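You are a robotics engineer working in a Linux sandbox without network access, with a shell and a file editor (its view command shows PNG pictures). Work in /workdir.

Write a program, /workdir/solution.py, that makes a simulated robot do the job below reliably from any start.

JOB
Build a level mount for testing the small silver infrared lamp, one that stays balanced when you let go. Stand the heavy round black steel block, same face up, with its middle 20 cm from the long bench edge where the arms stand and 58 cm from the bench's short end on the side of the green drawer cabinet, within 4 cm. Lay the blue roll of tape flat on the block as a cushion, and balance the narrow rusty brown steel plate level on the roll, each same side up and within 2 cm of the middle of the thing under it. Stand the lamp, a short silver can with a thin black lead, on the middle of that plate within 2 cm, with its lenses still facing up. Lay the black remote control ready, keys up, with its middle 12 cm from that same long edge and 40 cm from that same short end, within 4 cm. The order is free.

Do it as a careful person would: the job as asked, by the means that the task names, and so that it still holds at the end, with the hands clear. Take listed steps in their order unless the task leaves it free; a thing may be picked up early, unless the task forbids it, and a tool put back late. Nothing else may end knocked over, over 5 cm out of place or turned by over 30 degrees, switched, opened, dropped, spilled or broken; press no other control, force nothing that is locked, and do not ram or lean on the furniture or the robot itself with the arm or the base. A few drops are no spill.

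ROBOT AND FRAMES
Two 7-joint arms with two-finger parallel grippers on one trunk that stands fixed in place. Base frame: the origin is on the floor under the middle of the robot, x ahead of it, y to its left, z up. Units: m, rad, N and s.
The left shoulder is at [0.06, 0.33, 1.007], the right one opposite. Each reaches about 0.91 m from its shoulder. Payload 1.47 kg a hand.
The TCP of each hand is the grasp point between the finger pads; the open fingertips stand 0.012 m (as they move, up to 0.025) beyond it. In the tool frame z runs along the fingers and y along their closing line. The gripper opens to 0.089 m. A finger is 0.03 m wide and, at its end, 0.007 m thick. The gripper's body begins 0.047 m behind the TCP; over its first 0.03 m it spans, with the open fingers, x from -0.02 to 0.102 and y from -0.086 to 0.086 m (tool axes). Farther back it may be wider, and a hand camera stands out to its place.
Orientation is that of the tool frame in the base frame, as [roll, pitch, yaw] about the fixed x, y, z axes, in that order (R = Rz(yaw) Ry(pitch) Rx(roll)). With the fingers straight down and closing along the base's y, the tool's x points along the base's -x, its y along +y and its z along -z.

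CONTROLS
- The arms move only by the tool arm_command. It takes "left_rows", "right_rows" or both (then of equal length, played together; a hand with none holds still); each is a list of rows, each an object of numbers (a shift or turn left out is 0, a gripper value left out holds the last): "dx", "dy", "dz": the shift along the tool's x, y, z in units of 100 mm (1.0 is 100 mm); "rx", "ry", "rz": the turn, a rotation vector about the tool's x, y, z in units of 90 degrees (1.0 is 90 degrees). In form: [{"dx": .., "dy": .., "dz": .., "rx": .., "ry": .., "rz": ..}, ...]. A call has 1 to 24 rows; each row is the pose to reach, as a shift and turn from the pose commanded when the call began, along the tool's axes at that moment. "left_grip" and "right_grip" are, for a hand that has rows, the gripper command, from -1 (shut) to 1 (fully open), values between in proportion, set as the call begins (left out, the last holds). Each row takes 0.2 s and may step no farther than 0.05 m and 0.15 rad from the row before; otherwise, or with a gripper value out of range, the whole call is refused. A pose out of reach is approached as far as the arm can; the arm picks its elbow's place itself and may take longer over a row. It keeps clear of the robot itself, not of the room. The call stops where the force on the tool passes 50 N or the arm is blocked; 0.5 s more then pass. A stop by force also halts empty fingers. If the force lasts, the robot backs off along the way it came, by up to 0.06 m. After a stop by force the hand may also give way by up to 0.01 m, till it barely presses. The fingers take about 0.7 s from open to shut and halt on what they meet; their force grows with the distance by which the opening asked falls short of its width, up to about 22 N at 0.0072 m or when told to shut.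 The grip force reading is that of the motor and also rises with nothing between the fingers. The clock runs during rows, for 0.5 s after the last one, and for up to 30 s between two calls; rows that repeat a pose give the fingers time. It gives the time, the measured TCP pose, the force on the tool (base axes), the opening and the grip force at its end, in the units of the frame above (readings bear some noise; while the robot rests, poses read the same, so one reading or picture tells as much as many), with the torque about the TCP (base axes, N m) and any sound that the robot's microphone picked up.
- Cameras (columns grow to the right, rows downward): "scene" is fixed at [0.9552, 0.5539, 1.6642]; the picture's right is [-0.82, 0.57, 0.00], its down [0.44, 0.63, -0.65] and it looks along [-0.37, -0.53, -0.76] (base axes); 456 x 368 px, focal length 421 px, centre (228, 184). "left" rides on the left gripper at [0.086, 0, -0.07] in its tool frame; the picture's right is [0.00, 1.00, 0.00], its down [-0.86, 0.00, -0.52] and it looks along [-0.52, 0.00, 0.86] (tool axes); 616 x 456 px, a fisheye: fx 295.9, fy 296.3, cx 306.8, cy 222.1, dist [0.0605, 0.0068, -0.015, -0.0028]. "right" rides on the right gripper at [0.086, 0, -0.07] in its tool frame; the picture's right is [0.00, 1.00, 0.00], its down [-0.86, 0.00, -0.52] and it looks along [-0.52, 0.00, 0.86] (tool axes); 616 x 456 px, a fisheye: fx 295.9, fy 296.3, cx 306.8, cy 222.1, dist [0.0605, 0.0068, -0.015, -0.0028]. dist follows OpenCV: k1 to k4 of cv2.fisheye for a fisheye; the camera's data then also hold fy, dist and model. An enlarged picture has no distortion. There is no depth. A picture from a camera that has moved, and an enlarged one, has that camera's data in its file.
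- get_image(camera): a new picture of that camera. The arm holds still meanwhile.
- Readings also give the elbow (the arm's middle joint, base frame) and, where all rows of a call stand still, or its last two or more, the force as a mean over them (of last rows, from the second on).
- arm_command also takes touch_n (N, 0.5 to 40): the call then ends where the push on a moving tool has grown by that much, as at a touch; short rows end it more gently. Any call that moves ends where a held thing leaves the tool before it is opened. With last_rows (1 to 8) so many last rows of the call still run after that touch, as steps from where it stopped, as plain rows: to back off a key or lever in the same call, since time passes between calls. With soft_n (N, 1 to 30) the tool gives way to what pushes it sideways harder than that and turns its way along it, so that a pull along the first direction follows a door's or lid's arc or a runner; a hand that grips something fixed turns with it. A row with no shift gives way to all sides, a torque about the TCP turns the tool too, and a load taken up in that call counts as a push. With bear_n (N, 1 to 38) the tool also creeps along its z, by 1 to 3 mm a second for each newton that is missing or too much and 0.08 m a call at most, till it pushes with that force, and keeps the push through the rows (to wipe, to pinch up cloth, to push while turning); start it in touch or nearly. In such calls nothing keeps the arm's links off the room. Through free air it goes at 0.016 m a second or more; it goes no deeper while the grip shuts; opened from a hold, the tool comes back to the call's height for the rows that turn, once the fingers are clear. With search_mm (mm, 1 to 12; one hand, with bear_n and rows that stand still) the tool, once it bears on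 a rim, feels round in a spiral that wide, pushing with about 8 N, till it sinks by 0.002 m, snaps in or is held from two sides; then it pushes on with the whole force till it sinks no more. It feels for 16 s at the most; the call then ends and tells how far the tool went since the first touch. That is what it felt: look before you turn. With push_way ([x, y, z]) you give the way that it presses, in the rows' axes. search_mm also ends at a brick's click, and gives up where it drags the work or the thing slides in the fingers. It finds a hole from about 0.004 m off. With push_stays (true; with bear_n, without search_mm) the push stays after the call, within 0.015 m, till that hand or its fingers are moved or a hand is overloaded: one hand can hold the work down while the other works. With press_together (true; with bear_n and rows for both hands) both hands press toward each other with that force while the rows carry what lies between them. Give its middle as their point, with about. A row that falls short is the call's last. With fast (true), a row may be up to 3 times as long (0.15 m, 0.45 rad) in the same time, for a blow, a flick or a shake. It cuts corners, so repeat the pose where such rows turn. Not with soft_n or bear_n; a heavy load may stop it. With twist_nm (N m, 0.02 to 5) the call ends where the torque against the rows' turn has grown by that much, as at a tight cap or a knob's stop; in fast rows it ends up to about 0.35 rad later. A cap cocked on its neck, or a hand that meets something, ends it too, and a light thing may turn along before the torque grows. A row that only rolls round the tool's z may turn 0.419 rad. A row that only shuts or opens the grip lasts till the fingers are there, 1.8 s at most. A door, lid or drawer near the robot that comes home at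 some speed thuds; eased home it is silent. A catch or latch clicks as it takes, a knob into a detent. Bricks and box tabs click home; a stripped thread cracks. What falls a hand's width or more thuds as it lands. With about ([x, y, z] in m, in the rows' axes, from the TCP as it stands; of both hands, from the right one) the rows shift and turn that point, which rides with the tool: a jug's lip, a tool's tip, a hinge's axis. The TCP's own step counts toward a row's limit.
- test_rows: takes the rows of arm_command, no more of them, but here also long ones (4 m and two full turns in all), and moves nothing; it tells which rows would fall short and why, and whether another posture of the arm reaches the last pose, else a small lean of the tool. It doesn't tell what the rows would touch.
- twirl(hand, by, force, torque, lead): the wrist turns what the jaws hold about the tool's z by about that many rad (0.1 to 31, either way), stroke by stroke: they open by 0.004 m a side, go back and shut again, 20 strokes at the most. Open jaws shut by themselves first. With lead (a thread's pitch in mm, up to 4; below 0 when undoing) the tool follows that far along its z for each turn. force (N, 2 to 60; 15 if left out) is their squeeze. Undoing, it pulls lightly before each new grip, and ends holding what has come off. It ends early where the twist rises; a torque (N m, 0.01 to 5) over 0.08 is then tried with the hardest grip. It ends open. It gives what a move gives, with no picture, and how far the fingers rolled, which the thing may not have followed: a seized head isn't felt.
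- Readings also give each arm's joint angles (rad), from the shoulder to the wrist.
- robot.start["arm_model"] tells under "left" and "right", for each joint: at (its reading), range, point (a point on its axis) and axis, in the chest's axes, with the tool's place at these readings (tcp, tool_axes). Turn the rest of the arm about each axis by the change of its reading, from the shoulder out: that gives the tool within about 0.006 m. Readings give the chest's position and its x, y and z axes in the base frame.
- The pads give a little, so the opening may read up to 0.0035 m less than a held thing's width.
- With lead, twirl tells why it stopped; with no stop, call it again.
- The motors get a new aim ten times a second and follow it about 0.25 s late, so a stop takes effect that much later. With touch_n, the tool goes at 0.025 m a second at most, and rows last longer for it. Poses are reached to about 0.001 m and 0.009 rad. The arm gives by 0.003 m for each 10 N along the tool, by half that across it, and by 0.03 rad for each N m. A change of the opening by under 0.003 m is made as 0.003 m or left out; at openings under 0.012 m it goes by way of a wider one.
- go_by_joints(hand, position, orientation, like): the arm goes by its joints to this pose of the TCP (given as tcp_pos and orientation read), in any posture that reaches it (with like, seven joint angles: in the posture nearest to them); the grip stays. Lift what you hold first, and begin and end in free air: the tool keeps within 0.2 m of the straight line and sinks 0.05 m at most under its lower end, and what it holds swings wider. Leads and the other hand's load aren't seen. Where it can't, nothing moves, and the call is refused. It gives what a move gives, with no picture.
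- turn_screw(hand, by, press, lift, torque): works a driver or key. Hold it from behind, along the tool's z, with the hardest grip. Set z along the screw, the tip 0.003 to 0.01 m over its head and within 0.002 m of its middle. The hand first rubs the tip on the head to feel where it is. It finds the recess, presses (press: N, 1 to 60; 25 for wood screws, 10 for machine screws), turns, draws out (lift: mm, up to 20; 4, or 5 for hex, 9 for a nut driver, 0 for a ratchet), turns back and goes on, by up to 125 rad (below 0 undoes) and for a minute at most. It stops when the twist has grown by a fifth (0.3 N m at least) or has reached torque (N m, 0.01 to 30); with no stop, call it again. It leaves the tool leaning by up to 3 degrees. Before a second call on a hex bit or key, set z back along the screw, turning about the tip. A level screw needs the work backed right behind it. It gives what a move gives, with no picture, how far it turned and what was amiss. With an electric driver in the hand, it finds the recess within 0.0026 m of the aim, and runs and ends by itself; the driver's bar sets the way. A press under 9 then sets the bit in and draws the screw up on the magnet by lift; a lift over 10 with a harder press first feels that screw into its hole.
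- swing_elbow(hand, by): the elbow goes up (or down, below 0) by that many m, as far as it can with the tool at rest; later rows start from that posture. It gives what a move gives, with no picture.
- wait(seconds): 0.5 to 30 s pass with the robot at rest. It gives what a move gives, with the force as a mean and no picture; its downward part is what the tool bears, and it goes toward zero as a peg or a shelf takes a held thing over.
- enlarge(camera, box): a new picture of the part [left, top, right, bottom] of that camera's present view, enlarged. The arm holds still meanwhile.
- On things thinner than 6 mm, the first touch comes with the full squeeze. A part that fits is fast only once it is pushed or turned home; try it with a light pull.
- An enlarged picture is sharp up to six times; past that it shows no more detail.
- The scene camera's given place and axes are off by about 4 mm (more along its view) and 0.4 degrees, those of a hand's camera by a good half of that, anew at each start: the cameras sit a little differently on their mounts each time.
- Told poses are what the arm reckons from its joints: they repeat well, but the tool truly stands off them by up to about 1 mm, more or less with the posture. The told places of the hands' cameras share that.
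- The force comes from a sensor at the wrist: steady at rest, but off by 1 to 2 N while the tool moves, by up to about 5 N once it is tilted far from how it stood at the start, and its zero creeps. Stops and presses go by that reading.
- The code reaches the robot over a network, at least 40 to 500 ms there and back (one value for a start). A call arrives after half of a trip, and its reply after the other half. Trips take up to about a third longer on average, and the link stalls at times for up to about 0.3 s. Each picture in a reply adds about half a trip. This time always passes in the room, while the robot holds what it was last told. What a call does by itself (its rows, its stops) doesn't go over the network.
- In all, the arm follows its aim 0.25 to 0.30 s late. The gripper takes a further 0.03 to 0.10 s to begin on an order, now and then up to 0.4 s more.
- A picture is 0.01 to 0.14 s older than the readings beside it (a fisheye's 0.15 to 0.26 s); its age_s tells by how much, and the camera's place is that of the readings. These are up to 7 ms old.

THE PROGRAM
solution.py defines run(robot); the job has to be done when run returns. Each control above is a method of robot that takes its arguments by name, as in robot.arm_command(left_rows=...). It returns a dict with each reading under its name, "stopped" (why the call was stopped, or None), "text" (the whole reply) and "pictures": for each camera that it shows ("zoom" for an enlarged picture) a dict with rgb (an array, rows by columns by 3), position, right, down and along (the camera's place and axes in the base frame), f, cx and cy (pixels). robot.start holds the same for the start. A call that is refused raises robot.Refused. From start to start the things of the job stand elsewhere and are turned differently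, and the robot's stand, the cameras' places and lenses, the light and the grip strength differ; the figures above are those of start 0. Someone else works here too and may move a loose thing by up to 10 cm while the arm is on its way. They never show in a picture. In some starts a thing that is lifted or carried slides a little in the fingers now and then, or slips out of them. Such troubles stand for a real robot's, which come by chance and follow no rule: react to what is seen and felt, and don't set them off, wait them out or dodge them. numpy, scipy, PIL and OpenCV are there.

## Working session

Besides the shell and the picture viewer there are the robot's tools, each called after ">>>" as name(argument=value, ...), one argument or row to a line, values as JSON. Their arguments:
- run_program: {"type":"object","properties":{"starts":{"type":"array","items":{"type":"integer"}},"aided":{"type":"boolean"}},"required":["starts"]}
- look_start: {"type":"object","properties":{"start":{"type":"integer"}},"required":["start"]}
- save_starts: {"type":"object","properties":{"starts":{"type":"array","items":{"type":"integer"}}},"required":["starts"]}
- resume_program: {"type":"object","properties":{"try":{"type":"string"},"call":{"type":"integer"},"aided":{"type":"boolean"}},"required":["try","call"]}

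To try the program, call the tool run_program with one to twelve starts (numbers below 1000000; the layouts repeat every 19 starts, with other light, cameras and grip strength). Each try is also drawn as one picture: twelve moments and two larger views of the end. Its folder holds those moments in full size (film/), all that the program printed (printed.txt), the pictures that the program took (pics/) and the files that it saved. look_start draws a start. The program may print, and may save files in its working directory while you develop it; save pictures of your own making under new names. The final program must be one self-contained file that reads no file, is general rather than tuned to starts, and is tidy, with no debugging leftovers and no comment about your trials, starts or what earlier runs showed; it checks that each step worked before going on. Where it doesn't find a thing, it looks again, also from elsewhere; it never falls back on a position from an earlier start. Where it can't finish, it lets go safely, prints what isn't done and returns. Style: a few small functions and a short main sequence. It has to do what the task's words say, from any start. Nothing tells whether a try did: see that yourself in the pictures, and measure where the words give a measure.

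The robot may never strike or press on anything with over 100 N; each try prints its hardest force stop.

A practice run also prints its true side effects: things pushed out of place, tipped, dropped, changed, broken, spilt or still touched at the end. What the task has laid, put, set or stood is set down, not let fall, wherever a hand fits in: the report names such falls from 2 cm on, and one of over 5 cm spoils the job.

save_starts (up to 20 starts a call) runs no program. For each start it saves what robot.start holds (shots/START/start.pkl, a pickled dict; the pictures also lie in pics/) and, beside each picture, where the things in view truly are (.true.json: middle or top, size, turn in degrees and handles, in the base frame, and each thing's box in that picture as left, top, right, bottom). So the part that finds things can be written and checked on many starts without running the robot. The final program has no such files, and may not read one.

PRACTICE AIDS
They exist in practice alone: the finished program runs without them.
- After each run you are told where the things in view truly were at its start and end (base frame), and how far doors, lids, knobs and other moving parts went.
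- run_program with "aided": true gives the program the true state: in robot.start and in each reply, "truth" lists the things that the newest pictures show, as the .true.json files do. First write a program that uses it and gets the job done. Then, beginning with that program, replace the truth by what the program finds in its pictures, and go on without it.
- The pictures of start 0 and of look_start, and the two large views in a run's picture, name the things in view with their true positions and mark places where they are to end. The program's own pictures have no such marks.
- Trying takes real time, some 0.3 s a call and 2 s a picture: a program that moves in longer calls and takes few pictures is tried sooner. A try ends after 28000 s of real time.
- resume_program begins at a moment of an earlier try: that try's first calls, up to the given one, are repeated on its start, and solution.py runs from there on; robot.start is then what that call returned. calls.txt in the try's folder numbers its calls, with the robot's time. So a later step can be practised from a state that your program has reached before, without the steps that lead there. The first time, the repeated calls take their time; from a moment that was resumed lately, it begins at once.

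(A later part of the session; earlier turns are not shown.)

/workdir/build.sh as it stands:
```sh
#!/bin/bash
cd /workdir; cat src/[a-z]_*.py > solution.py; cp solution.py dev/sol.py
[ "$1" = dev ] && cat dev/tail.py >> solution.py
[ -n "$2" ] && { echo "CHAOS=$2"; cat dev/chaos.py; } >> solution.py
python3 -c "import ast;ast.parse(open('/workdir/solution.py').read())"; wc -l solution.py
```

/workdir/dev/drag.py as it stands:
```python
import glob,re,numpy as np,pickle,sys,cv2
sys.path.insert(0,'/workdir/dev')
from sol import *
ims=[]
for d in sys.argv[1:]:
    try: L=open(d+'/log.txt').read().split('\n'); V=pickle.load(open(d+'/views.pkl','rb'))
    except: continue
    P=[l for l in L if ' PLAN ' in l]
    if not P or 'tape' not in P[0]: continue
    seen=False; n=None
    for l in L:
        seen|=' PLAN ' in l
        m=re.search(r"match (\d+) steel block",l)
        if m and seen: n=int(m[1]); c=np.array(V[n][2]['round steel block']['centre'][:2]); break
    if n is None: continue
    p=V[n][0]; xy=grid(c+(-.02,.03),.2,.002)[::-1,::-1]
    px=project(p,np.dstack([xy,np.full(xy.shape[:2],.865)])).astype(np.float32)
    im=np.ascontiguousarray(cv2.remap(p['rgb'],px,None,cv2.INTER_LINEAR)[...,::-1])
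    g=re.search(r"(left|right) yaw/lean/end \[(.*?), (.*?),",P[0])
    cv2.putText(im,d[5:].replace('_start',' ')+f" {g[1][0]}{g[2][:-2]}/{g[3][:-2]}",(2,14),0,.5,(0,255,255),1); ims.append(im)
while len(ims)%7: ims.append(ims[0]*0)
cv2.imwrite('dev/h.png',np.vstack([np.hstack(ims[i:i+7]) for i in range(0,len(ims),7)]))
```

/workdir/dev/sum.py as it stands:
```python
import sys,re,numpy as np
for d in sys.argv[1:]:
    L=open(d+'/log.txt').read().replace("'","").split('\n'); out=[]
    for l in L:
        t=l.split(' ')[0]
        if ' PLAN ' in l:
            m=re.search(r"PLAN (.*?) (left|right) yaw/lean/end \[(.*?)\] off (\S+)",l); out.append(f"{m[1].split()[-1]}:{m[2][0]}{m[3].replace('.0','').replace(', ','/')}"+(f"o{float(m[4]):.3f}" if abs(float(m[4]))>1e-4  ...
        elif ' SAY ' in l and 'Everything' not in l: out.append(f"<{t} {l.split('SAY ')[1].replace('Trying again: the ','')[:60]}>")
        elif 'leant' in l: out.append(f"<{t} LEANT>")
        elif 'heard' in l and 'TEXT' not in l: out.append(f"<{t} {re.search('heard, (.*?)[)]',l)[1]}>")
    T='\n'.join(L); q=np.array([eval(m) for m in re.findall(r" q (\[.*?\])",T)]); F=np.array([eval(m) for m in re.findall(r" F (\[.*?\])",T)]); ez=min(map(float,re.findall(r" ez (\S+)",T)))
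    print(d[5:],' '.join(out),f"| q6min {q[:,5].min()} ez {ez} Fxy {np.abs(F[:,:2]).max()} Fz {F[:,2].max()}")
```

>>> run_program(
  starts=[23,42,61,4,30,33],
  aided=true,
)

```text
start 23: the program ran to its end; ended at 79 s after 40 calls; force stops 0; side effects: none; picture: runs/030_start23/film.png
truly, at the start (base frame, m): round steel block middle [0.721, -0.172, 0.88], turned 161.0 degrees; test area top [0.56, -0.13, 0.86], turned -90.0 degrees; insulating tape middle [0.888, -0.07, 0.872], turned -154.0 degrees; rusty steel plate middle [0.525, -0.254, 0.863], turned -90.0 degrees; infrared lamp middle [0.668, 0.227, 0.895], turned -90.0 degrees; remote control middle [0.62, 0.088, 0.866], turned -177.0 degrees; extension jack middle [0.486, 0.093, 0.866], turned 173.0 degrees; camera stand middle [0.498, 0.194, 0.893], turned to -0.0 degrees (shut 0.0, open 70.0); pink power jack middle [0.436, 0.201, 0.866], turned -169.0 degrees; extension plug middle [0.531, 0.065, 0.865], turned -14.0 degrees; camera B2 video jack middle [0.437, 0.215, 0.867], turned 180.0 degrees; black power lead middle [0.464, 0.206, 0.869]; black video lead middle [0.464, 0.212, 0.868]; wing nut middle [0.525, 0.189, 0.873], turned to -0.0 degrees (shut 0.0, open 90.0); black extension lead middle [0.547, 0.138, 0.863]; bullet camera middle [0.539, 0.235, 0.892], turned -104.0 degrees
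truly, at the end (base frame, m): round steel block middle [0.721, -0.172, 0.88], turned 161.0 degrees; test area top [0.56, -0.13, 0.86], turned -90.0 degrees; insulating tape middle [0.622, -0.142, 0.869], turned -141.0 degrees; rusty steel plate middle [0.525, -0.254, 0.863], turned -90.0 degrees; infrared lamp middle [0.668, 0.227, 0.895], turned -90.0 degrees; remote control middle [0.62, 0.088, 0.866], turned -177.0 degrees; recorder switch middle [0.715, -0.293, 0.887], turned to -12.0 degrees (shut -12.0, open 12.0); erase button middle [0.743, -0.325, 0.911], slid to -0.0 (shut 0.0, open 0.002); snapshot button middle [0.779, -0.325, 0.911], slid to -0.0 (shut 0.0, open 0.002); black video test lead middle [0.816, -0.14, 0.874]; record button middle [0.815, -0.325, 0.911], slid to -0.0 (shut 0.0, open 0.002); test recorder middle [0.805, -0.365, 0.962], turned 180.0 degrees; yellow test plug middle [0.9, -0.32, 0.938], turned -90.0 degrees; red power key middle [0.633, 0.041, 0.873], slid to -0.0 (shut 0.0, open 0.001); all channels key middle [0.612, 0.04, 0.873], slid to -0.0 (shut 0.0, open 0.001); channel one key middle [0.632, 0.053, 0.873], slid to -0.0 (shut 0.0, open 0.001)
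truly, parts that move: camera stand turns from 0 (shut) to 70 (open) degrees: -0 at the start, -0 to 4.6 on the way, 4.6 at the end; wing nut turns from 0 (shut) to 90 (open) degrees: -0 at the start, -0 to -0 on the way, -0 at the end; recorder switch turns from -12 (shut) to 12 (open) degrees: -12 at the start, -12 to -12 on the way, -12 at the end; erase button slides from 0 (shut) to 2 (open) mm: -0 at the start, -0 to -0 on the way, -0 at the end; snapshot button slides from 0 (shut) to 2 (open) mm: -0 at the start, -0 to -0 on the way, -0 at the end; blue down key slides from 0 (shut) to 1 (open) mm: -0 at the start, -0 to -0 on the way, -0 at the end; wing nut turns from 0 (shut) to 90 (open) degrees: -0 at the start, -0 to -0 on the way, -0 at the end; blue right key slides from 0 (shut) to 1 (open) mm: -0 at the start, -0 to -0 on the way, -0 at the end
tilts [7, 0, 0, 0, 0]

start 42: the program ran to its end; ended at 68 s after 37 calls; force stops 0; side effects: none; picture: runs/030_start42/film.png
truly, at the start (base frame, m): round steel block middle [0.721, -0.172, 0.88], turned 161.0 degrees; test area top [0.56, -0.13, 0.86], turned -90.0 degrees; insulating tape middle [0.888, -0.07, 0.872], turned -154.0 degrees; rusty steel plate middle [0.525, -0.254, 0.863], turned -90.0 degrees; infrared lamp middle [0.668, 0.227, 0.895], turned -90.0 degrees; remote control middle [0.62, 0.088, 0.866], turned -177.0 degrees; camera stand middle [0.498, 0.194, 0.893], turned to -0.0 degrees (shut 0.0, open 70.0); pink power jack middle [0.436, 0.201, 0.866], turned -169.0 degrees; extension jack middle [0.486, 0.094, 0.866], turned 173.0 degrees; camera B2 video jack middle [0.437, 0.216, 0.867], turned -180.0 degrees; wing nut middle [0.525, 0.19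, 0.873], turned to -0.0 degrees (shut 0.0, open 90.0); extension plug middle [0.531, 0.065, 0.865], turned -14.0 degrees; bullet camera middle [0.539, 0.235, 0.892], turned -104.0 degrees; black extension lead middle [0.547, 0.138, 0.863]; wing nut middle [0.546, 0.312, 0.91], turned to 0.0 degrees (shut 0.0, open 90.0); camera stand middle [0.516, 0.319, 0.891], turned to 4.6 degrees (shut 0.0, open 70.0)
truly, at the end (base frame, m): round steel block middle [0.721, -0.172, 0.88], turned 161.0 degrees; test area top [0.56, -0.13, 0.86], turned -90.0 degrees; insulating tape middle [0.628, -0.144, 0.869], turned -145.0 degrees; rusty steel plate middle [0.525, -0.254, 0.863], turned -90.0 degrees; infrared lamp middle [0.668, 0.227, 0.895], turned -90.0 degrees; remote control middle [0.62, 0.088, 0.866], turned -177.0 degrees; recorder switch middle [0.715, -0.293, 0.887], turned to -12.0 degrees (shut -12.0, open 12.0); erase button middle [0.743, -0.325, 0.911], slid to -0.0 (shut 0.0, open 0.002); black video test lead middle [0.816, -0.14, 0.874]; snapshot button middle [0.779, -0.325, 0.911], slid to -0.0 (shut 0.0, open 0.002); record button middle [0.815, -0.325, 0.911], slid to -0.0 (shut 0.0, open 0.002); test recorder middle [0.805, -0.365, 0.962], turned 180.0 degrees; red power key middle [0.633, 0.041, 0.873], slid to -0.0 (shut 0.0, open 0.001); yellow test plug middle [0.9, -0.32, 0.938], turned -90.0 degrees; all channels key middle [0.612, 0.04, 0.873], slid to -0.0 (shut 0.0, open 0.001); channel one key middle [0.632, 0.053, 0.873], slid to -0.0 (shut 0.0, open 0.001)
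truly, parts that move: camera stand turns from 0 (shut) to 70 (open) degrees: -0 at the start, -0 to -0 on the way, -0 at the end; wing nut turns from 0 (shut) to 90 (open) degrees: -0 at the start, -0 to -0 on the way, -0 at the end; wing nut turns from 0 (shut) to 90 (open) degrees: 0 at the start, 0 to 0 on the way, 0 at the end; camera stand turns from 0 (shut) to 70 (open) degrees: 4.6 at the start, 4.6 to 4.6 on the way, 4.6 at the end; recorder switch turns from -12 (shut) to 12 (open) degrees: -12 at the start, -12 to -12 on the way, -12 at the end; erase button slides from 0 (shut) to 2 (open) mm: -0 at the start, -0 to -0 on the way, -0 at the end; snapshot button slides from 0 (shut) to 2 (open) mm: -0 at the start, -0 to -0 on the way, -0 at the end; camera stand turns from 0 (shut) to 70 (open) degrees: -0 at the start, -0 to -0 on the way, -0 at the end
tilts [7, 0, 0, 0, 0]

start 61: the program ran to its end; ended at 105 s after 57 calls; force stops 0; side effects: none; picture: runs/030_start61/film.png
truly, at the start (base frame, m): round steel block middle [0.721, -0.172, 0.88], turned 161.0 degrees; test area top [0.56, -0.13, 0.86], turned -90.0 degrees; insulating tape middle [0.888, -0.07, 0.872], turned -154.0 degrees; rusty steel plate middle [0.525, -0.254, 0.863], turned -90.0 degrees; infrared lamp middle [0.668, 0.227, 0.895], turned -90.0 degrees; remote control middle [0.62, 0.088, 0.866], turned -177.0 degrees; camera stand middle [0.498, 0.194, 0.893], turned to -0.0 degrees (shut 0.0, open 70.0); extension jack middle [0.486, 0.093, 0.866], turned 173.0 degrees; pink power jack middle [0.436, 0.201, 0.866], turned -169.0 degrees; camera B2 video jack middle [0.437, 0.215, 0.867], turned 180.0 degrees; black power lead middle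 [0.464, 0.206, 0.869]; black video lead middle [0.464, 0.212, 0.868]; wing nut middle [0.525, 0.189, 0.873], turned to -0.0 degrees (shut 0.0, open 90.0); extension plug middle [0.531, 0.065, 0.865], turned -14.0 degrees; bullet camera middle [0.539, 0.235, 0.892], turned -104.0 degrees; black extension lead middle [0.547, 0.138, 0.863]
truly, at the end (base frame, m): round steel block middle [0.721, -0.172, 0.88], turned 161.0 degrees; test area top [0.56, -0.13, 0.86], turned -90.0 degrees; insulating tape middle [0.533, -0.088, 0.869], turned -144.0 degrees; rusty steel plate middle [0.525, -0.254, 0.863], turned -90.0 degrees; infrared lamp middle [0.668, 0.227, 0.895], turned -90.0 degrees; remote control middle [0.62, 0.088, 0.866], turned -177.0 degrees; black video test lead middle [0.767, -0.16, 0.874]; recorder switch middle [0.715, -0.293, 0.887], turned to -12.0 degrees (shut -12.0, open 12.0); erase button middle [0.743, -0.325, 0.911], slid to -0.0 (shut 0.0, open 0.002); snapshot button middle [0.779, -0.325, 0.911], slid to -0.0 (shut 0.0, open 0.002); record button middle [0.815, -0.325, 0.911], slid to -0.0 (shut 0.0, open 0.002); test recorder middle [0.805, -0.365, 0.962], turned 180.0 degrees; yellow test plug middle [0.9, -0.32, 0.938], turned -90.0 degrees; red power key middle [0.633, 0.041, 0.873], slid to -0.0 (shut 0.0, open 0.001); all channels key middle [0.612, 0.04, 0.873], slid to -0.0 (shut 0.0, open 0.001); coupler's grey jack middle [0.563, -0.4, 0.867], turned 90.0 degrees
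truly, parts that move: camera stand turns from 0 (shut) to 70 (open) degrees: -0 at the start, -0 to 4.6 on the way, 4.6 at the end; wing nut turns from 0 (shut) to 90 (open) degrees: -0 at the start, -0 to -0 on the way, -0 at the end; recorder switch turns from -12 (shut) to 12 (open) degrees: -12 at the start, -12 to -12 on the way, -12 at the end; erase button slides from 0 (shut) to 2 (open) mm: -0 at the start, -0 to -0 on the way, -0 at the end; snapshot button slides from 0 (shut) to 2 (open) mm: -0 at the start, -0 to -0 on the way, -0 at the end; wing nut turns from 0 (shut) to 90 (open) degrees: 0 at the start, 0 to 0 on the way, 0 at the end; wing nut turns from 0 (shut) to 90 (open) degrees: -0 at the start, -0 to -0 on the way, -0 at the end; blue down key slides from 0 (shut) to 1 (open) mm: -0 at the start, -0 to -0 on the way, -0 at the end
tilts [7, 0, 0, 0, 0]

start 4: the program ran to its end; ended at 85 s after 39 calls; force stops 0; side effects: none; picture: runs/030_start4/film.png
truly, at the start (base frame, m): round steel block middle [0.721, -0.172, 0.88], turned 161.0 degrees; test area top [0.56, -0.13, 0.86], turned -90.0 degrees; insulating tape middle [0.888, -0.07, 0.872], turned -154.0 degrees; rusty steel plate middle [0.525, -0.254, 0.863], turned -90.0 degrees; infrared lamp middle [0.668, 0.227, 0.895], turned -90.0 degrees; remote control middle [0.62, 0.088, 0.866], turned -177.0 degrees; camera stand middle [0.498, 0.194, 0.893], turned to -0.0 degrees (shut 0.0, open 70.0); pink power jack middle [0.436, 0.201, 0.866], turned -169.0 degrees; extension jack middle [0.486, 0.093, 0.866], turned 173.0 degrees; camera B2 video jack middle [0.437, 0.215, 0.867], turned 180.0 degrees; black power lead middle [0.464, 0.206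, 0.869]; black video lead middle [0.464, 0.212, 0.868]; coupler's grey jack middle [0.563, -0.4, 0.867], turned 90.0 degrees; wing nut middle [0.525, 0.189, 0.873], turned to -0.0 degrees (shut 0.0, open 90.0); marker pen middle [0.478, -0.46, 0.869], turned -87.0 degrees; extension plug middle [0.531, 0.065, 0.865], turned -14.0 degrees
truly, at the end (base frame, m): round steel block middle [0.721, -0.172, 0.88], turned 161.0 degrees; test area top [0.56, -0.13, 0.86], turned -90.0 degrees; insulating tape middle [0.624, -0.142, 0.869], turned -148.0 degrees; rusty steel plate middle [0.525, -0.254, 0.863], turned -90.0 degrees; infrared lamp middle [0.668, 0.227, 0.895], turned -90.0 degrees; remote control middle [0.62, 0.088, 0.866], turned -177.0 degrees; recorder switch middle [0.715, -0.293, 0.887], turned to -12.0 degrees (shut -12.0, open 12.0); black video test lead middle [0.797, -0.143, 0.874]; erase button middle [0.743, -0.325, 0.911], slid to -0.0 (shut 0.0, open 0.002); snapshot button middle [0.779, -0.325, 0.911], slid to -0.0 (shut 0.0, open 0.002); record button middle [0.815, -0.325, 0.911], slid to -0.0 (shut 0.0, open 0.002); test recorder middle [0.805, -0.365, 0.962], turned 180.0 degrees; yellow test plug middle [0.9, -0.32, 0.938], turned -90.0 degrees; red power key middle [0.633, 0.041, 0.873], slid to -0.0 (shut 0.0, open 0.001); all channels key middle [0.612, 0.04, 0.873], slid to -0.0 (shut 0.0, open 0.001); channel one key middle [0.632, 0.053, 0.873], slid to -0.0 (shut 0.0, open 0.001)
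truly, parts that move: camera stand turns from 0 (shut) to 70 (open) degrees: -0 at the start, -0 to 4.6 on the way, 4.6 at the end; wing nut turns from 0 (shut) to 90 (open) degrees: -0 at the start, -0 to -0 on the way, -0 at the end; recorder switch turns from -12 (shut) to 12 (open) degrees: -12 at the start, -12 to -12 on the way, -12 at the end; erase button slides from 0 (shut) to 2 (open) mm: -0 at the start, -0 to -0 on the way, -0 at the end; snapshot button slides from 0 (shut) to 2 (open) mm: -0 at the start, -0 to -0 on the way, -0 at the end; blue down key slides from 0 (shut) to 1 (open) mm: -0 at the start, -0 to -0 on the way, -0 at the end; blue right key slides from 0 (shut) to 1 (open) mm: -0 at the start, -0 to -0 on the way, -0 at the end; wing nut turns from 0 (shut) to 90 (open) degrees: -0 at the start, -0 to -0 on the way, -0 at the end
tilts [7, 0, 0, 0, 0]

start 30: the program ran to its end; ended at 97 s after 52 calls; force stops 0; side effects: none; picture: runs/030_start30/film.png
truly, at the start (base frame, m): round steel block middle [0.83, -0.165, 0.877], turned -24.0 degrees; test area top [0.56, -0.13, 0.86], turned -90.0 degrees; insulating tape middle [0.714, -0.144, 0.873], turned -114.0 degrees; rusty steel plate middle [0.474, -0.133, 0.863], turned -90.0 degrees; infrared lamp middle [0.668, 0.227, 0.895], turned -90.0 degrees; remote control middle [0.747, 0.162, 0.866], turned -90.0 degrees; camera stand middle [0.498, 0.194, 0.893], turned to -0.0 degrees (shut 0.0, open 70.0); pink power jack middle [0.436, 0.201, 0.866], turned -169.0 degrees; camera B2 video jack middle [0.437, 0.216, 0.867], turned -180.0 degrees; black power lead middle [0.464, 0.206, 0.869]; extension jack middle [0.486, 0.094, 0.866], turned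 173.0 degrees; wing nut middle [0.525, 0.19, 0.873], turned to -0.0 degrees (shut 0.0, open 90.0); bullet camera middle [0.539, 0.235, 0.892], turned -104.0 degrees; extension plug middle [0.531, 0.065, 0.865], turned -14.0 degrees; black extension lead middle [0.547, 0.138, 0.863]; wing nut middle [0.546, 0.312, 0.91], turned to 0.0 degrees (shut 0.0, open 90.0)
truly, at the end (base frame, m): round steel block middle [0.83, -0.165, 0.877], turned -24.0 degrees; test area top [0.56, -0.13, 0.86], turned -90.0 degrees; insulating tape middle [0.589, -0.247, 0.869], turned -108.0 degrees; rusty steel plate middle [0.474, -0.133, 0.863], turned -90.0 degrees; infrared lamp middle [0.668, 0.227, 0.895], turned -90.0 degrees; remote control middle [0.747, 0.162, 0.866], turned -90.0 degrees; black video test lead middle [0.789, -0.153, 0.874]; record button middle [0.815, -0.325, 0.911], slid to -0.0 (shut 0.0, open 0.002); snapshot button middle [0.779, -0.325, 0.911], slid to -0.0 (shut 0.0, open 0.002); erase button middle [0.743, -0.325, 0.911], slid to -0.0 (shut 0.0, open 0.002); yellow test plug middle [0.9, -0.32, 0.938], turned -90.0 degrees; recorder switch middle [0.715, -0.293, 0.887], turned to -12.0 degrees (shut -12.0, open 12.0); test recorder middle [0.805, -0.365, 0.962], turned 180.0 degrees; supply switch middle [1.031, -0.266, 0.908], turned to -12.0 degrees (shut -12.0, open 12.0); plug-in adapter middle [0.753, 0.081, 0.879], turned -90.0 degrees; thin black lead middle [0.809, 0.087, 0.881]
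truly, parts that move: camera stand turns from 0 (shut) to 70 (open) degrees: -0 at the start, -0 to -0 on the way, -0 at the end; wing nut turns from 0 (shut) to 90 (open) degrees: -0 at the start, -0 to -0 on the way, -0 at the end; wing nut turns from 0 (shut) to 90 (open) degrees: 0 at the start, 0 to 0 on the way, 0 at the end; recorder switch turns from -12 (shut) to 12 (open) degrees: -12 at the start, -12 to -12 on the way, -12 at the end; erase button slides from 0 (shut) to 2 (open) mm: -0 at the start, -0 to -0 on the way, -0 at the end; snapshot button slides from 0 (shut) to 2 (open) mm: -0 at the start, -0 to -0 on the way, -0 at the end; lamp bracket turns from 0 (shut) to 80 (open) degrees: 0 at the start, 0 to 0 on the way, 0 at the end; record button slides from 0 (shut) to 2 (open) mm: -0 at the start, -0 to -0 on the way, -0 at the end
tilts [0, 0, 0, 0, 0]

start 33: the program ran to its end; ended at 66 s after 34 calls; force stops 0; side effects: none; picture: runs/030_start33/film.png
truly, at the start (base frame, m): round steel block middle [0.842, -0.134, 0.88], turned -64.0 degrees; test area top [0.56, -0.08, 0.86], turned -90.0 degrees; insulating tape middle [0.7, -0.088, 0.874], turned 161.0 degrees; rusty steel plate middle [0.478, -0.187, 0.863], turned -90.0 degrees; infrared lamp middle [0.668, 0.277, 0.895], turned -90.0 degrees; remote control middle [0.747, 0.212, 0.866], turned -90.0 degrees; camera stand middle [0.498, 0.244, 0.893], turned to -0.0 degrees (shut 0.0, open 70.0); extension jack middle [0.486, 0.143, 0.866], turned 173.0 degrees; pink power jack middle [0.436, 0.251, 0.866], turned -169.0 degrees; camera B2 video jack middle [0.437, 0.265, 0.867], turned 180.0 degrees; black power lead middle [0.464, 0.256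, 0.869]; black video lead middle [0.464, 0.262, 0.868]; extension plug middle [0.531, 0.115, 0.865], turned -14.0 degrees; wing nut middle [0.525, 0.239, 0.873], turned to -0.0 degrees (shut 0.0, open 90.0); black extension lead middle [0.547, 0.188, 0.863]; bullet camera middle [0.539, 0.285, 0.892], turned -104.0 degrees
truly, at the end (base frame, m): round steel block middle [0.842, -0.134, 0.88], turned -64.0 degrees; test area top [0.56, -0.08, 0.86], turned -90.0 degrees; insulating tape middle [0.605, -0.104, 0.869], turned 121.0 degrees; rusty steel plate middle [0.478, -0.187, 0.863], turned -90.0 degrees; infrared lamp middle [0.668, 0.277, 0.895], turned -90.0 degrees; remote control middle [0.747, 0.212, 0.866], turned -90.0 degrees; black video test lead middle [0.797, -0.09, 0.875]; record button middle [0.815, -0.275, 0.911], slid to -0.0 (shut 0.0, open 0.002); yellow test plug middle [0.9, -0.27, 0.938], turned -90.0 degrees; snapshot button middle [0.779, -0.275, 0.911], slid to -0.0 (shut 0.0, open 0.002); erase button middle [0.743, -0.275, 0.911], slid to -0.0 (shut 0.0, open 0.002); recorder switch middle [0.715, -0.243, 0.887], turned to -12.0 degrees (shut -12.0, open 12.0); test recorder middle [0.805, -0.315, 0.962], turned 180.0 degrees; supply switch middle [1.031, -0.216, 0.908], turned to -12.0 degrees (shut -12.0, open 12.0); black power test lead middle [1.071, -0.082, 0.883]; red test plug middle [1.095, -0.245, 0.963], turned -90.0 degrees
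truly, parts that move: camera stand turns from 0 (shut) to 70 (open) degrees: -0 at the start, -0 to 4.6 on the way, 4.6 at the end; wing nut turns from 0 (shut) to 90 (open) degrees: -0 at the start, -0 to -0 on the way, 0 at the end; recorder switch turns from -12 (shut) to 12 (open) degrees: -12 at the start, -12 to -12 on the way, -12 at the end; erase button slides from 0 (shut) to 2 (open) mm: -0 at the start, -0 to -0 on the way, -0 at the end; snapshot button slides from 0 (shut) to 2 (open) mm: -0 at the start, -0 to -0 on the way, -0 at the end; record button slides from 0 (shut) to 2 (open) mm: -0 at the start, -0 to -0 on the way, -0 at the end; wing nut turns from 0 (shut) to 90 (open) degrees: -0 at the start, -0 to -0 on the way, -0 at the end; wing nut turns from 0 (shut) to 90 (open) degrees: 0 at the start, 0 to 0 on the way, 0 at the end
tilts [7, 0, 0, 0, 0]
```

```bash
cd /workdir && python3 dev/sum.py runs/030_*; python3 dev/drag.py runs/030_*
```

```text
030_start23 tape:r-0/50/10 | q6min -0.5 ez 1.08 Fxy 1.1 Fz 1.3
030_start30 tape:r40/10/30 tape:r-20/0/-0 | q6min 0.5 ez 1.21 Fxy 1.1 Fz 0.5
030_start33 tape:r70/15/30 | q6min 0.5 ez 1.2 Fxy 0.7 Fz 0.6
030_start4 tape:r0/50/10 | q6min -0.5 ez 1.08 Fxy 0.8 Fz 0.8
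030_start42 tape:r-0/50/10 | q6min -0.5 ez 1.08 Fxy 1.1 Fz 1.0
030_start61 tape:r0/50/10 tape:r20/0/20 | q6min -0.5 ez 1.08 Fxy 0.8 Fz 0.9
```

View /workdir/dev/h.png

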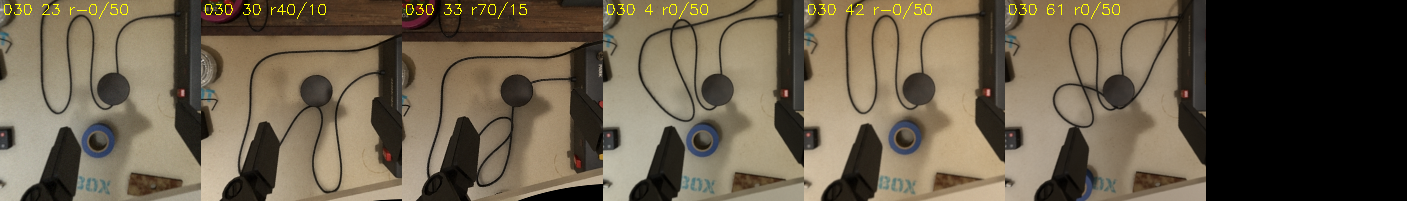

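```bash
cd /workdir && for s in 23 42 4 61; do echo == $s; awk '/PLAN/{c++} c==1' runs/030_start$s/log.txt | grep -v TEXT | sed -n 4,15p | sed 's/ q \[.*ez [0-9.]*//; s/match [0-9]* roll of tape//' | cut -c1-120; done
```

```text
== 23
43.4    r 1  [0.8703, -0.0758, 1.0065] F [0.0, -0.9, 0.0] w 0.086  
44.5    r 2  [0.879, -0.0735, 0.946] F [0.1, -0.6, 0.0] w 0.086  
44.5  r 0.04 base 0.86 score 0.84 ([0.888, -0.07], 0) ('err', [-0.0, 0.0], 'z', 0.859, 'tilt', 5)
46.5    r 6 {'touch_n': 6} [0.8814, -0.0706, 0.9185] F [-0.3, -0.9, -0.1] w 0.086  
48.5    r 7 {'touch_n': 6} [0.8819, -0.0699, 0.8906] F [-0.2, -0.8, 0.2] w 0.086  
48.5  r 0.04 base 0.86 score 0.79 ([0.889, -0.07], 0) ('err', [0.0, 0.0], 'z', 0.859, 'tilt', 5)
50.2    r 3 {'right_grip': 0.2359550561797754} [0.8818, -0.07, 0.8908] F [-0.4, -0.9, 0.0] w 0.0624  
51.4    r 3 {'right_grip': -1.0} [0.8818, -0.07, 0.8908] F [-0.3, -1.1, -0.3] w 0.0624  
53.0    r 5  [0.8819, -0.072, 0.9389] F [-0.3, -0.6, -0.5] w 0.0624  
55.6    r 10  [0.6887, -0.0539, 0.939] F [0.0, -0.7, -0.6] w 0.0624  
57.8    r 8  [0.6161, -0.1412, 0.9395] F [0.2, -0.7, -0.3] w 0.0624  
60.4    r 10 {'touch_n': 4} [0.6153, -0.1433, 0.9031] F [0.0, -0.6, -0.6] w 0.0624  
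== 42
41.0    r 2  [0.8772, -0.07, 0.9468] F [-0.3, -0.3, 0.0] w 0.086  
41.0  r 0.04 base 0.86 score 0.83 ([0.889, -0.071], 0) ('err', [1.0, -1.0], 'z', 0.859, 'tilt', 5)
42.9    r 6 {'touch_n': 6} [0.8836, -0.07, 0.9177] F [0.0, -0.2, 0.5] w 0.086  
44.9    r 7 {'touch_n': 6} [0.8834, -0.0695, 0.8906] F [0.2, -0.4, 0.4] w 0.086  
44.9  r 0.04 base 0.86 score 0.77 ([0.89, -0.072], 0) ('err', [2.0, -2.0], 'z', 0.859, 'tilt', 5)
46.7    r 3 {'right_grip': 0.2359550561797754} [0.8833, -0.0698, 0.8906] F [0.0, -1.1, 1.0] w 0.0613 stopped in row 3 (r
47.9    r 3 {'right_grip': -1.0} [0.8832, -0.0695, 0.8908] F [0.1, 0.0, 0.8] w 0.0616  
49.5    r 5  [0.8836, -0.0699, 0.9395] F [0.3, 0.0, 0.0] w 0.0616  
52.4    r 10  [0.6882, -0.0501, 0.9392] F [0.5, -0.2, -0.1] w 0.0616  
54.6    r 8  [0.6203, -0.1462, 0.9387] F [0.3, -0.4, 0.0] w 0.0616  
57.2    r 10 {'touch_n': 4} [0.6203, -0.1464, 0.9024] F [0.2, -0.1, -0.2] w 0.0616  
60.1    r 17 {'touch_n': 3} [0.6208, -0.146, 0.8897] F [0.1, -0.4, 0.8] w 0.0616 stopped in row 12 (right hand): the for
== 4
46.1    r 2  [0.8764, -0.0736, 0.9456] F [-0.4, -0.8, -0.1] w 0.086  
46.1  r 0.04 base 0.86 score 0.85 ([0.888, -0.07], 0) ('err', [0.0, -0.0], 'z', 0.859, 'tilt', 5)
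48.4    r 6 {'touch_n': 6} [0.8838, -0.0709, 0.9186] F [-0.2, -0.5, 0.5] w 0.086  
50.7    r 8 {'touch_n': 6} [0.8832, -0.0705, 0.8907] F [0.1, -0.6, 0.7] w 0.086  
50.7  r 0.04 base 0.86 score 0.86 ([0.89, -0.071], 0) ('err', [2.0, -1.0], 'z', 0.859, 'tilt', 5)
52.5    r 3 {'right_grip': 0.2359550561797754} [0.8832, -0.0706, 0.8906] F [-0.1, -0.5, 0.4] w 0.0616  
54.6    r 3 {'right_grip': -1.0} [0.8832, -0.0706, 0.8905] F [-0.2, -0.4, 0.3] w 0.0616  
56.2    r 5  [0.8822, -0.0701, 0.9385] F [0.1, -0.6, -0.5] w 0.0616  
59.1    r 10  [0.6902, -0.0526, 0.9385] F [-0.2, -0.5, -0.3] w 0.0616  
61.3    r 8  [0.6166, -0.143, 0.9386] F [-0.3, -0.3, -0.1] w 0.0616  
63.8    r 9 {'touch_n': 4} [0.616, -0.143, 0.9028] F [-0.4, -0.5, 0.0] w 0.0616  
67.3    r 18 {'touch_n': 3} [0.6161, -0.1426, 0.887] F [0.1, -0.1, -0.2] w 0.0616 stopped in row 14 (right hand): the fo
== 61
44.1    r 2  [0.8793, -0.0741, 0.9442] F [0.1, 0.0, 0.0] w 0.086  
44.1  r 0.04 base 0.86 score 0.85 ([0.886, -0.07], 0) ('err', [-2.0, -0.0], 'z', 0.859, 'tilt', 5)
46.0    r 6 {'touch_n': 6} [0.8817, -0.0707, 0.9188] F [0.2, -0.3, -0.1] w 0.086  
48.3    r 8 {'touch_n': 6} [0.882, -0.0723, 0.8904] F [-0.1, -0.5, -0.2] w 0.086  
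48.3  r 0.04 base 0.86 score 0.87 ([0.888, -0.071], 0) ('err', [-0.0, -1.0], 'z', 0.859, 'tilt', 5)
50.0    r 3 {'right_grip': 0.2359550561797754} [0.8814, -0.0718, 0.8906] F [0.1, -0.1, -0.5] w 0.0621  
51.2    r 3 {'right_grip': -1.0} [0.8814, -0.0718, 0.8906] F [0.1, -0.2, -0.5] w 0.0621  
52.8    r 5  [0.8817, -0.0728, 0.9392] F [0.3, -0.2, -0.4] w 0.0621  
55.4    r 10  [0.6937, -0.0543, 0.939] F [0.2, -0.8, -0.1] w 0.0621  
57.6    r 8  [0.6111, -0.1381, 0.9377] F [0.4, -0.3, -0.8] w 0.0621  
60.0    r 9 {'touch_n': 4} [0.6111, -0.139, 0.9032] F [0.2, -0.5, -0.3] w 0.0621  
63.0    r 18 {'touch_n': 3} [0.6113, -0.1396, 0.8909] F [0.2, 0.0, -0.6] w 0.0621 stopped in row 12 (right hand): the fo
```

```bash
cd /workdir && grep -n " 52.8 s\| 55.4 s" runs/030_start61/calls.txt; grep -n " 56.2 s" runs/030_start4/calls.txt; cat > solution.py <<'X'
import numpy as np, cv2
def run(robot):
    ims=[]
    def shot():
        p=robot.get_image(camera='scene')['pictures']['scene']; r=np.array([0.88,-0.07,0.9])-p['position']
        u,v=p['cx']+p['f']*(r@p['right'])/(r@p['along']),p['cy']+p['f']*(r@p['down'])/(r@p['along'])
        z=robot.enlarge(camera='scene',box=[int(u-70),int(min(v+50,367)-112),int(u+70),int(min(v+50,367))])['pictures']['zoom']['rgb']
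        ims.append(cv2.resize(np.ascontiguousarray(z[...,::-1]),(280,224)))
    def roll(a):
        n=int(abs(a)/0.3)+1
        robot.arm_command(right_rows=[{'rz':a*(i+1)/n/(np.pi/2)} for i in range(n)])
    shot()
    robot.arm_command(right_rows=[{'dz':-0.13,'dx':0.15}]); 
    for a in (1.2,-1.2,-1.2,1.2): roll(a); shot()
    cv2.imwrite('m.png',np.hstack(ims))
X
```

```text
26:26 52.8 s arm_command
27:27 55.4 s arm_command
26:26 56.2 s arm_command
```

>>> resume_program(
  try="030_start61",
  call=26,
)

```text
start 61: the program ran to its end; ended at 62 s after 15 calls; force stops 0; side effects: tape is still touched; picture: runs/031_start61/film.png
truly, at the start (base frame, m): round steel block middle [0.721, -0.172, 0.88], turned 161.0 degrees; test area top [0.56, -0.13, 0.86], turned -90.0 degrees; insulating tape middle [0.888, -0.07, 0.872], turned -154.0 degrees; rusty steel plate middle [0.525, -0.254, 0.863], turned -90.0 degrees; infrared lamp middle [0.668, 0.227, 0.895], turned -90.0 degrees; remote control middle [0.62, 0.088, 0.866], turned -177.0 degrees; camera stand middle [0.498, 0.194, 0.893], turned to -0.0 degrees (shut 0.0, open 70.0); extension jack middle [0.486, 0.093, 0.866], turned 173.0 degrees; pink power jack middle [0.436, 0.201, 0.866], turned -169.0 degrees; camera B2 video jack middle [0.437, 0.215, 0.867], turned 180.0 degrees; black power lead middle [0.464, 0.206, 0.869]; black video lead middle [0.464, 0.212, 0.868]; wing nut middle [0.525, 0.189, 0.873], turned to -0.0 degrees (shut 0.0, open 90.0); extension plug middle [0.531, 0.065, 0.865], turned -14.0 degrees; bullet camera middle [0.539, 0.235, 0.892], turned -104.0 degrees; black extension lead middle [0.547, 0.138, 0.863]
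truly, at the end (base frame, m): round steel block middle [0.721, -0.172, 0.88], turned 161.0 degrees; test area top [0.56, -0.13, 0.86], turned -90.0 degrees; insulating tape middle [0.889, -0.071, 0.941], turned -153.0 degrees; rusty steel plate middle [0.525, -0.254, 0.863], turned -90.0 degrees; infrared lamp middle [0.668, 0.227, 0.895], turned -90.0 degrees; remote control middle [0.62, 0.088, 0.866], turned -177.0 degrees; black video test lead middle [0.824, -0.141, 0.875]; tin lid middle [1.018, 0.027, 0.876], turned -90.0 degrees; thin black lead middle [0.809, 0.087, 0.881]; round tin middle [1.018, 0.027, 0.869], turned -90.0 degrees; plug-in adapter middle [0.753, 0.081, 0.879], turned -90.0 degrees; wrapped cable hank middle [0.921, 0.125, 0.882], turned -90.0 degrees; black power test lead middle [1.071, -0.132, 0.883]; dark green dish middle [0.972, 0.112, 0.866], turned -90.0 degrees; yellow test plug middle [0.9, -0.32, 0.938], turned -90.0 degrees; supply switch middle [1.031, -0.266, 0.908], turned to -12.0 degrees (shut -12.0, open 12.0)
truly, parts that move: camera stand turns from 0 (shut) to 70 (open) degrees: -0 at the start, -0 to -0 on the way, -0 at the end; wing nut turns from 0 (shut) to 90 (open) degrees: -0 at the start, -0 to -0 on the way, -0 at the end; recorder switch turns from -12 (shut) to 12 (open) degrees: -12 at the start, -12 to -12 on the way, -12 at the end; erase button slides from 0 (shut) to 2 (open) mm: -0 at the start, -0 to -0 on the way, -0 at the end; snapshot button slides from 0 (shut) to 2 (open) mm: -0 at the start, -0 to -0 on the way, -0 at the end; camera stand turns from 0 (shut) to 70 (open) degrees: -0 at the start, -0 to -0 on the way, -0 at the end; wing nut turns from 0 (shut) to 90 (open) degrees: 0 at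 the start, 0 to 0 on the way, 0 at the end; wing nut turns from 0 (shut) to 90 (open) degrees: -0 at the start, -0 to -0 on the way, -0 at the end
```

>>> resume_program(
  try="030_start4",
  call=26,
)

```text
start 4: the program ran to its end; ended at 66 s after 15 calls; force stops 0; side effects: tape is still touched; picture: runs/032_start4/film.png
truly, at the start (base frame, m): round steel block middle [0.721, -0.172, 0.88], turned 161.0 degrees; test area top [0.56, -0.13, 0.86], turned -90.0 degrees; insulating tape middle [0.888, -0.07, 0.872], turned -154.0 degrees; rusty steel plate middle [0.525, -0.254, 0.863], turned -90.0 degrees; infrared lamp middle [0.668, 0.227, 0.895], turned -90.0 degrees; remote control middle [0.62, 0.088, 0.866], turned -177.0 degrees; camera stand middle [0.498, 0.194, 0.893], turned to -0.0 degrees (shut 0.0, open 70.0); pink power jack middle [0.436, 0.201, 0.866], turned -169.0 degrees; extension jack middle [0.486, 0.093, 0.866], turned 173.0 degrees; camera B2 video jack middle [0.437, 0.215, 0.867], turned 180.0 degrees; black power lead middle [0.464, 0.206, 0.869]; black video lead middle [0.464, 0.212, 0.868]; coupler's grey jack middle [0.563, -0.4, 0.867], turned 90.0 degrees; wing nut middle [0.525, 0.189, 0.873], turned to -0.0 degrees (shut 0.0, open 90.0); marker pen middle [0.478, -0.46, 0.869], turned -87.0 degrees; extension plug middle [0.531, 0.065, 0.865], turned -14.0 degrees
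truly, at the end (base frame, m): round steel block middle [0.721, -0.172, 0.88], turned 161.0 degrees; test area top [0.56, -0.13, 0.86], turned -90.0 degrees; insulating tape middle [0.89, -0.07, 0.941], turned -157.0 degrees; rusty steel plate middle [0.525, -0.254, 0.863], turned -90.0 degrees; infrared lamp middle [0.668, 0.227, 0.895], turned -90.0 degrees; remote control middle [0.62, 0.088, 0.866], turned -177.0 degrees; black video test lead middle [0.821, -0.137, 0.882]; tin lid middle [1.018, 0.027, 0.876], turned -90.0 degrees; thin black lead middle [0.809, 0.087, 0.881]; round tin middle [1.018, 0.027, 0.869], turned -90.0 degrees; plug-in adapter middle [0.753, 0.081, 0.879], turned -90.0 degrees; wrapped cable hank middle [0.921, 0.125, 0.882], turned -90.0 degrees; black power test lead middle [1.071, -0.132, 0.883]; dark green dish middle [0.972, 0.112, 0.866], turned -90.0 degrees; supply switch middle [1.031, -0.266, 0.908], turned to -12.0 degrees (shut -12.0, open 12.0); yellow test plug middle [0.9, -0.32, 0.938], turned -90.0 degrees
truly, parts that move: camera stand turns from 0 (shut) to 70 (open) degrees: -0 at the start, -0 to -0 on the way, -0 at the end; wing nut turns from 0 (shut) to 90 (open) degrees: -0 at the start, -0 to -0 on the way, -0 at the end; recorder switch turns from -12 (shut) to 12 (open) degrees: -12 at the start, -12 to -12 on the way, -12 at the end; erase button slides from 0 (shut) to 2 (open) mm: -0 at the start, -0 to -0 on the way, -0 at the end; snapshot button slides from 0 (shut) to 2 (open) mm: -0 at the start, -0 to -0 on the way, -0 at the end; wing nut turns from 0 (shut) to 90 (open) degrees: -0 at the start, -0 to -0 on the way, -0 at the end; wing nut turns from 0 (shut) to 90 (open) degrees: 0 at the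 start, 0 to 0 on the way, 0 at the end; lamp bracket turns from 0 (shut) to 80 (open) degrees: 0 at the start, 0 to 0 on the way, 0 at the end
```

```bash
cd /workdir && python3 -c "
import cv2,glob,numpy as np
cv2.imwrite('dev/h.png',np.vstack([cv2.imread(f) for f in sorted(glob.glob('runs/03[12]_*/m.png'))]))"
```

```text
(no output)
```

View /workdir/dev/h.png

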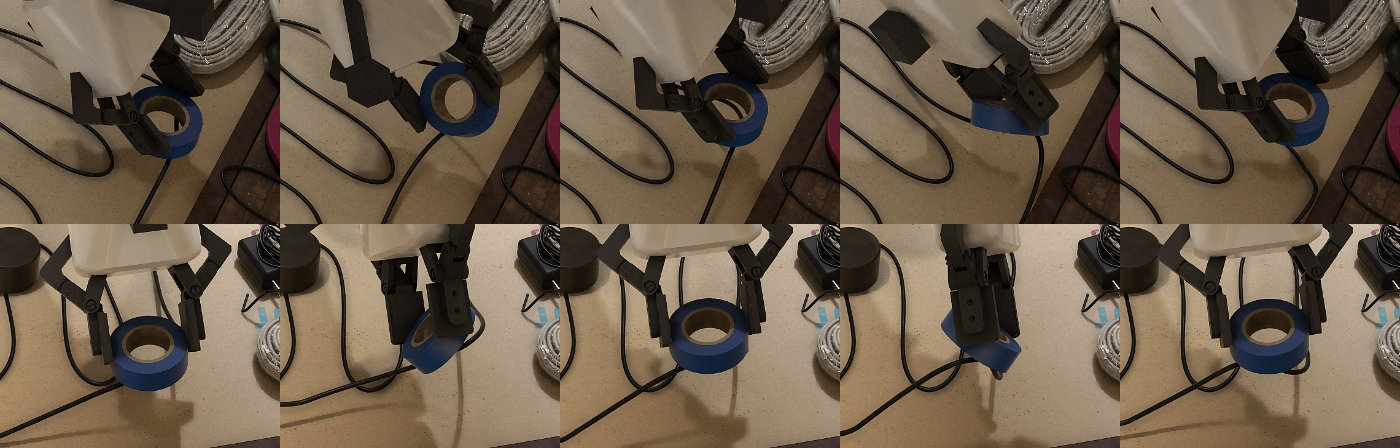

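```bash
cd /workdir && ./build.sh dev; cat dev/chaos.py
```

```text
994 solution.py

# ---- practice only: staged drops beside the stack, to exercise the recovery
_todo={n:1 for n in CHAOS}; _W=[]
_wi=Workplace.__init__
def _winit(s,r): _wi(s,r); _W.append(s)
Workplace.__init__=_winit
_carry=carry
def carry(thing,arm,goal,speed=0.1):
    if _todo.get(thing.name) and speed==0.08 and distance(goal.tcp,arm.tcp)>0.07 and distance(goal.tcp,_W[0].bench.spot(*BLOCK_SPOT))<0.04:
        _rng=np.random.default_rng(int(abs(arm.tcp[0]*1e6)))
        _todo[thing.name]-=1
        d=_rng.uniform(*CHAOS[thing.name]); t=arm.tool; sh=1-d/distance(goal.tcp,arm.tcp)
        mid=Tool(*(a+sh*(b-a) for a,b in zip(t,goal)))
        arm.move(mid,speed); arm.set_opening(thing.width+0.006); arm.set_opening(0)
        _log('CHAOS',thing.name,round(d,3),'dir-yaw',round(np.degrees(wrap(np.arctan2(*(goal.tcp-t.tcp)[1::-1])-goal.yaw))))
        goal=arm.tool
    return _carry(thing,arm,goal,speed)
```

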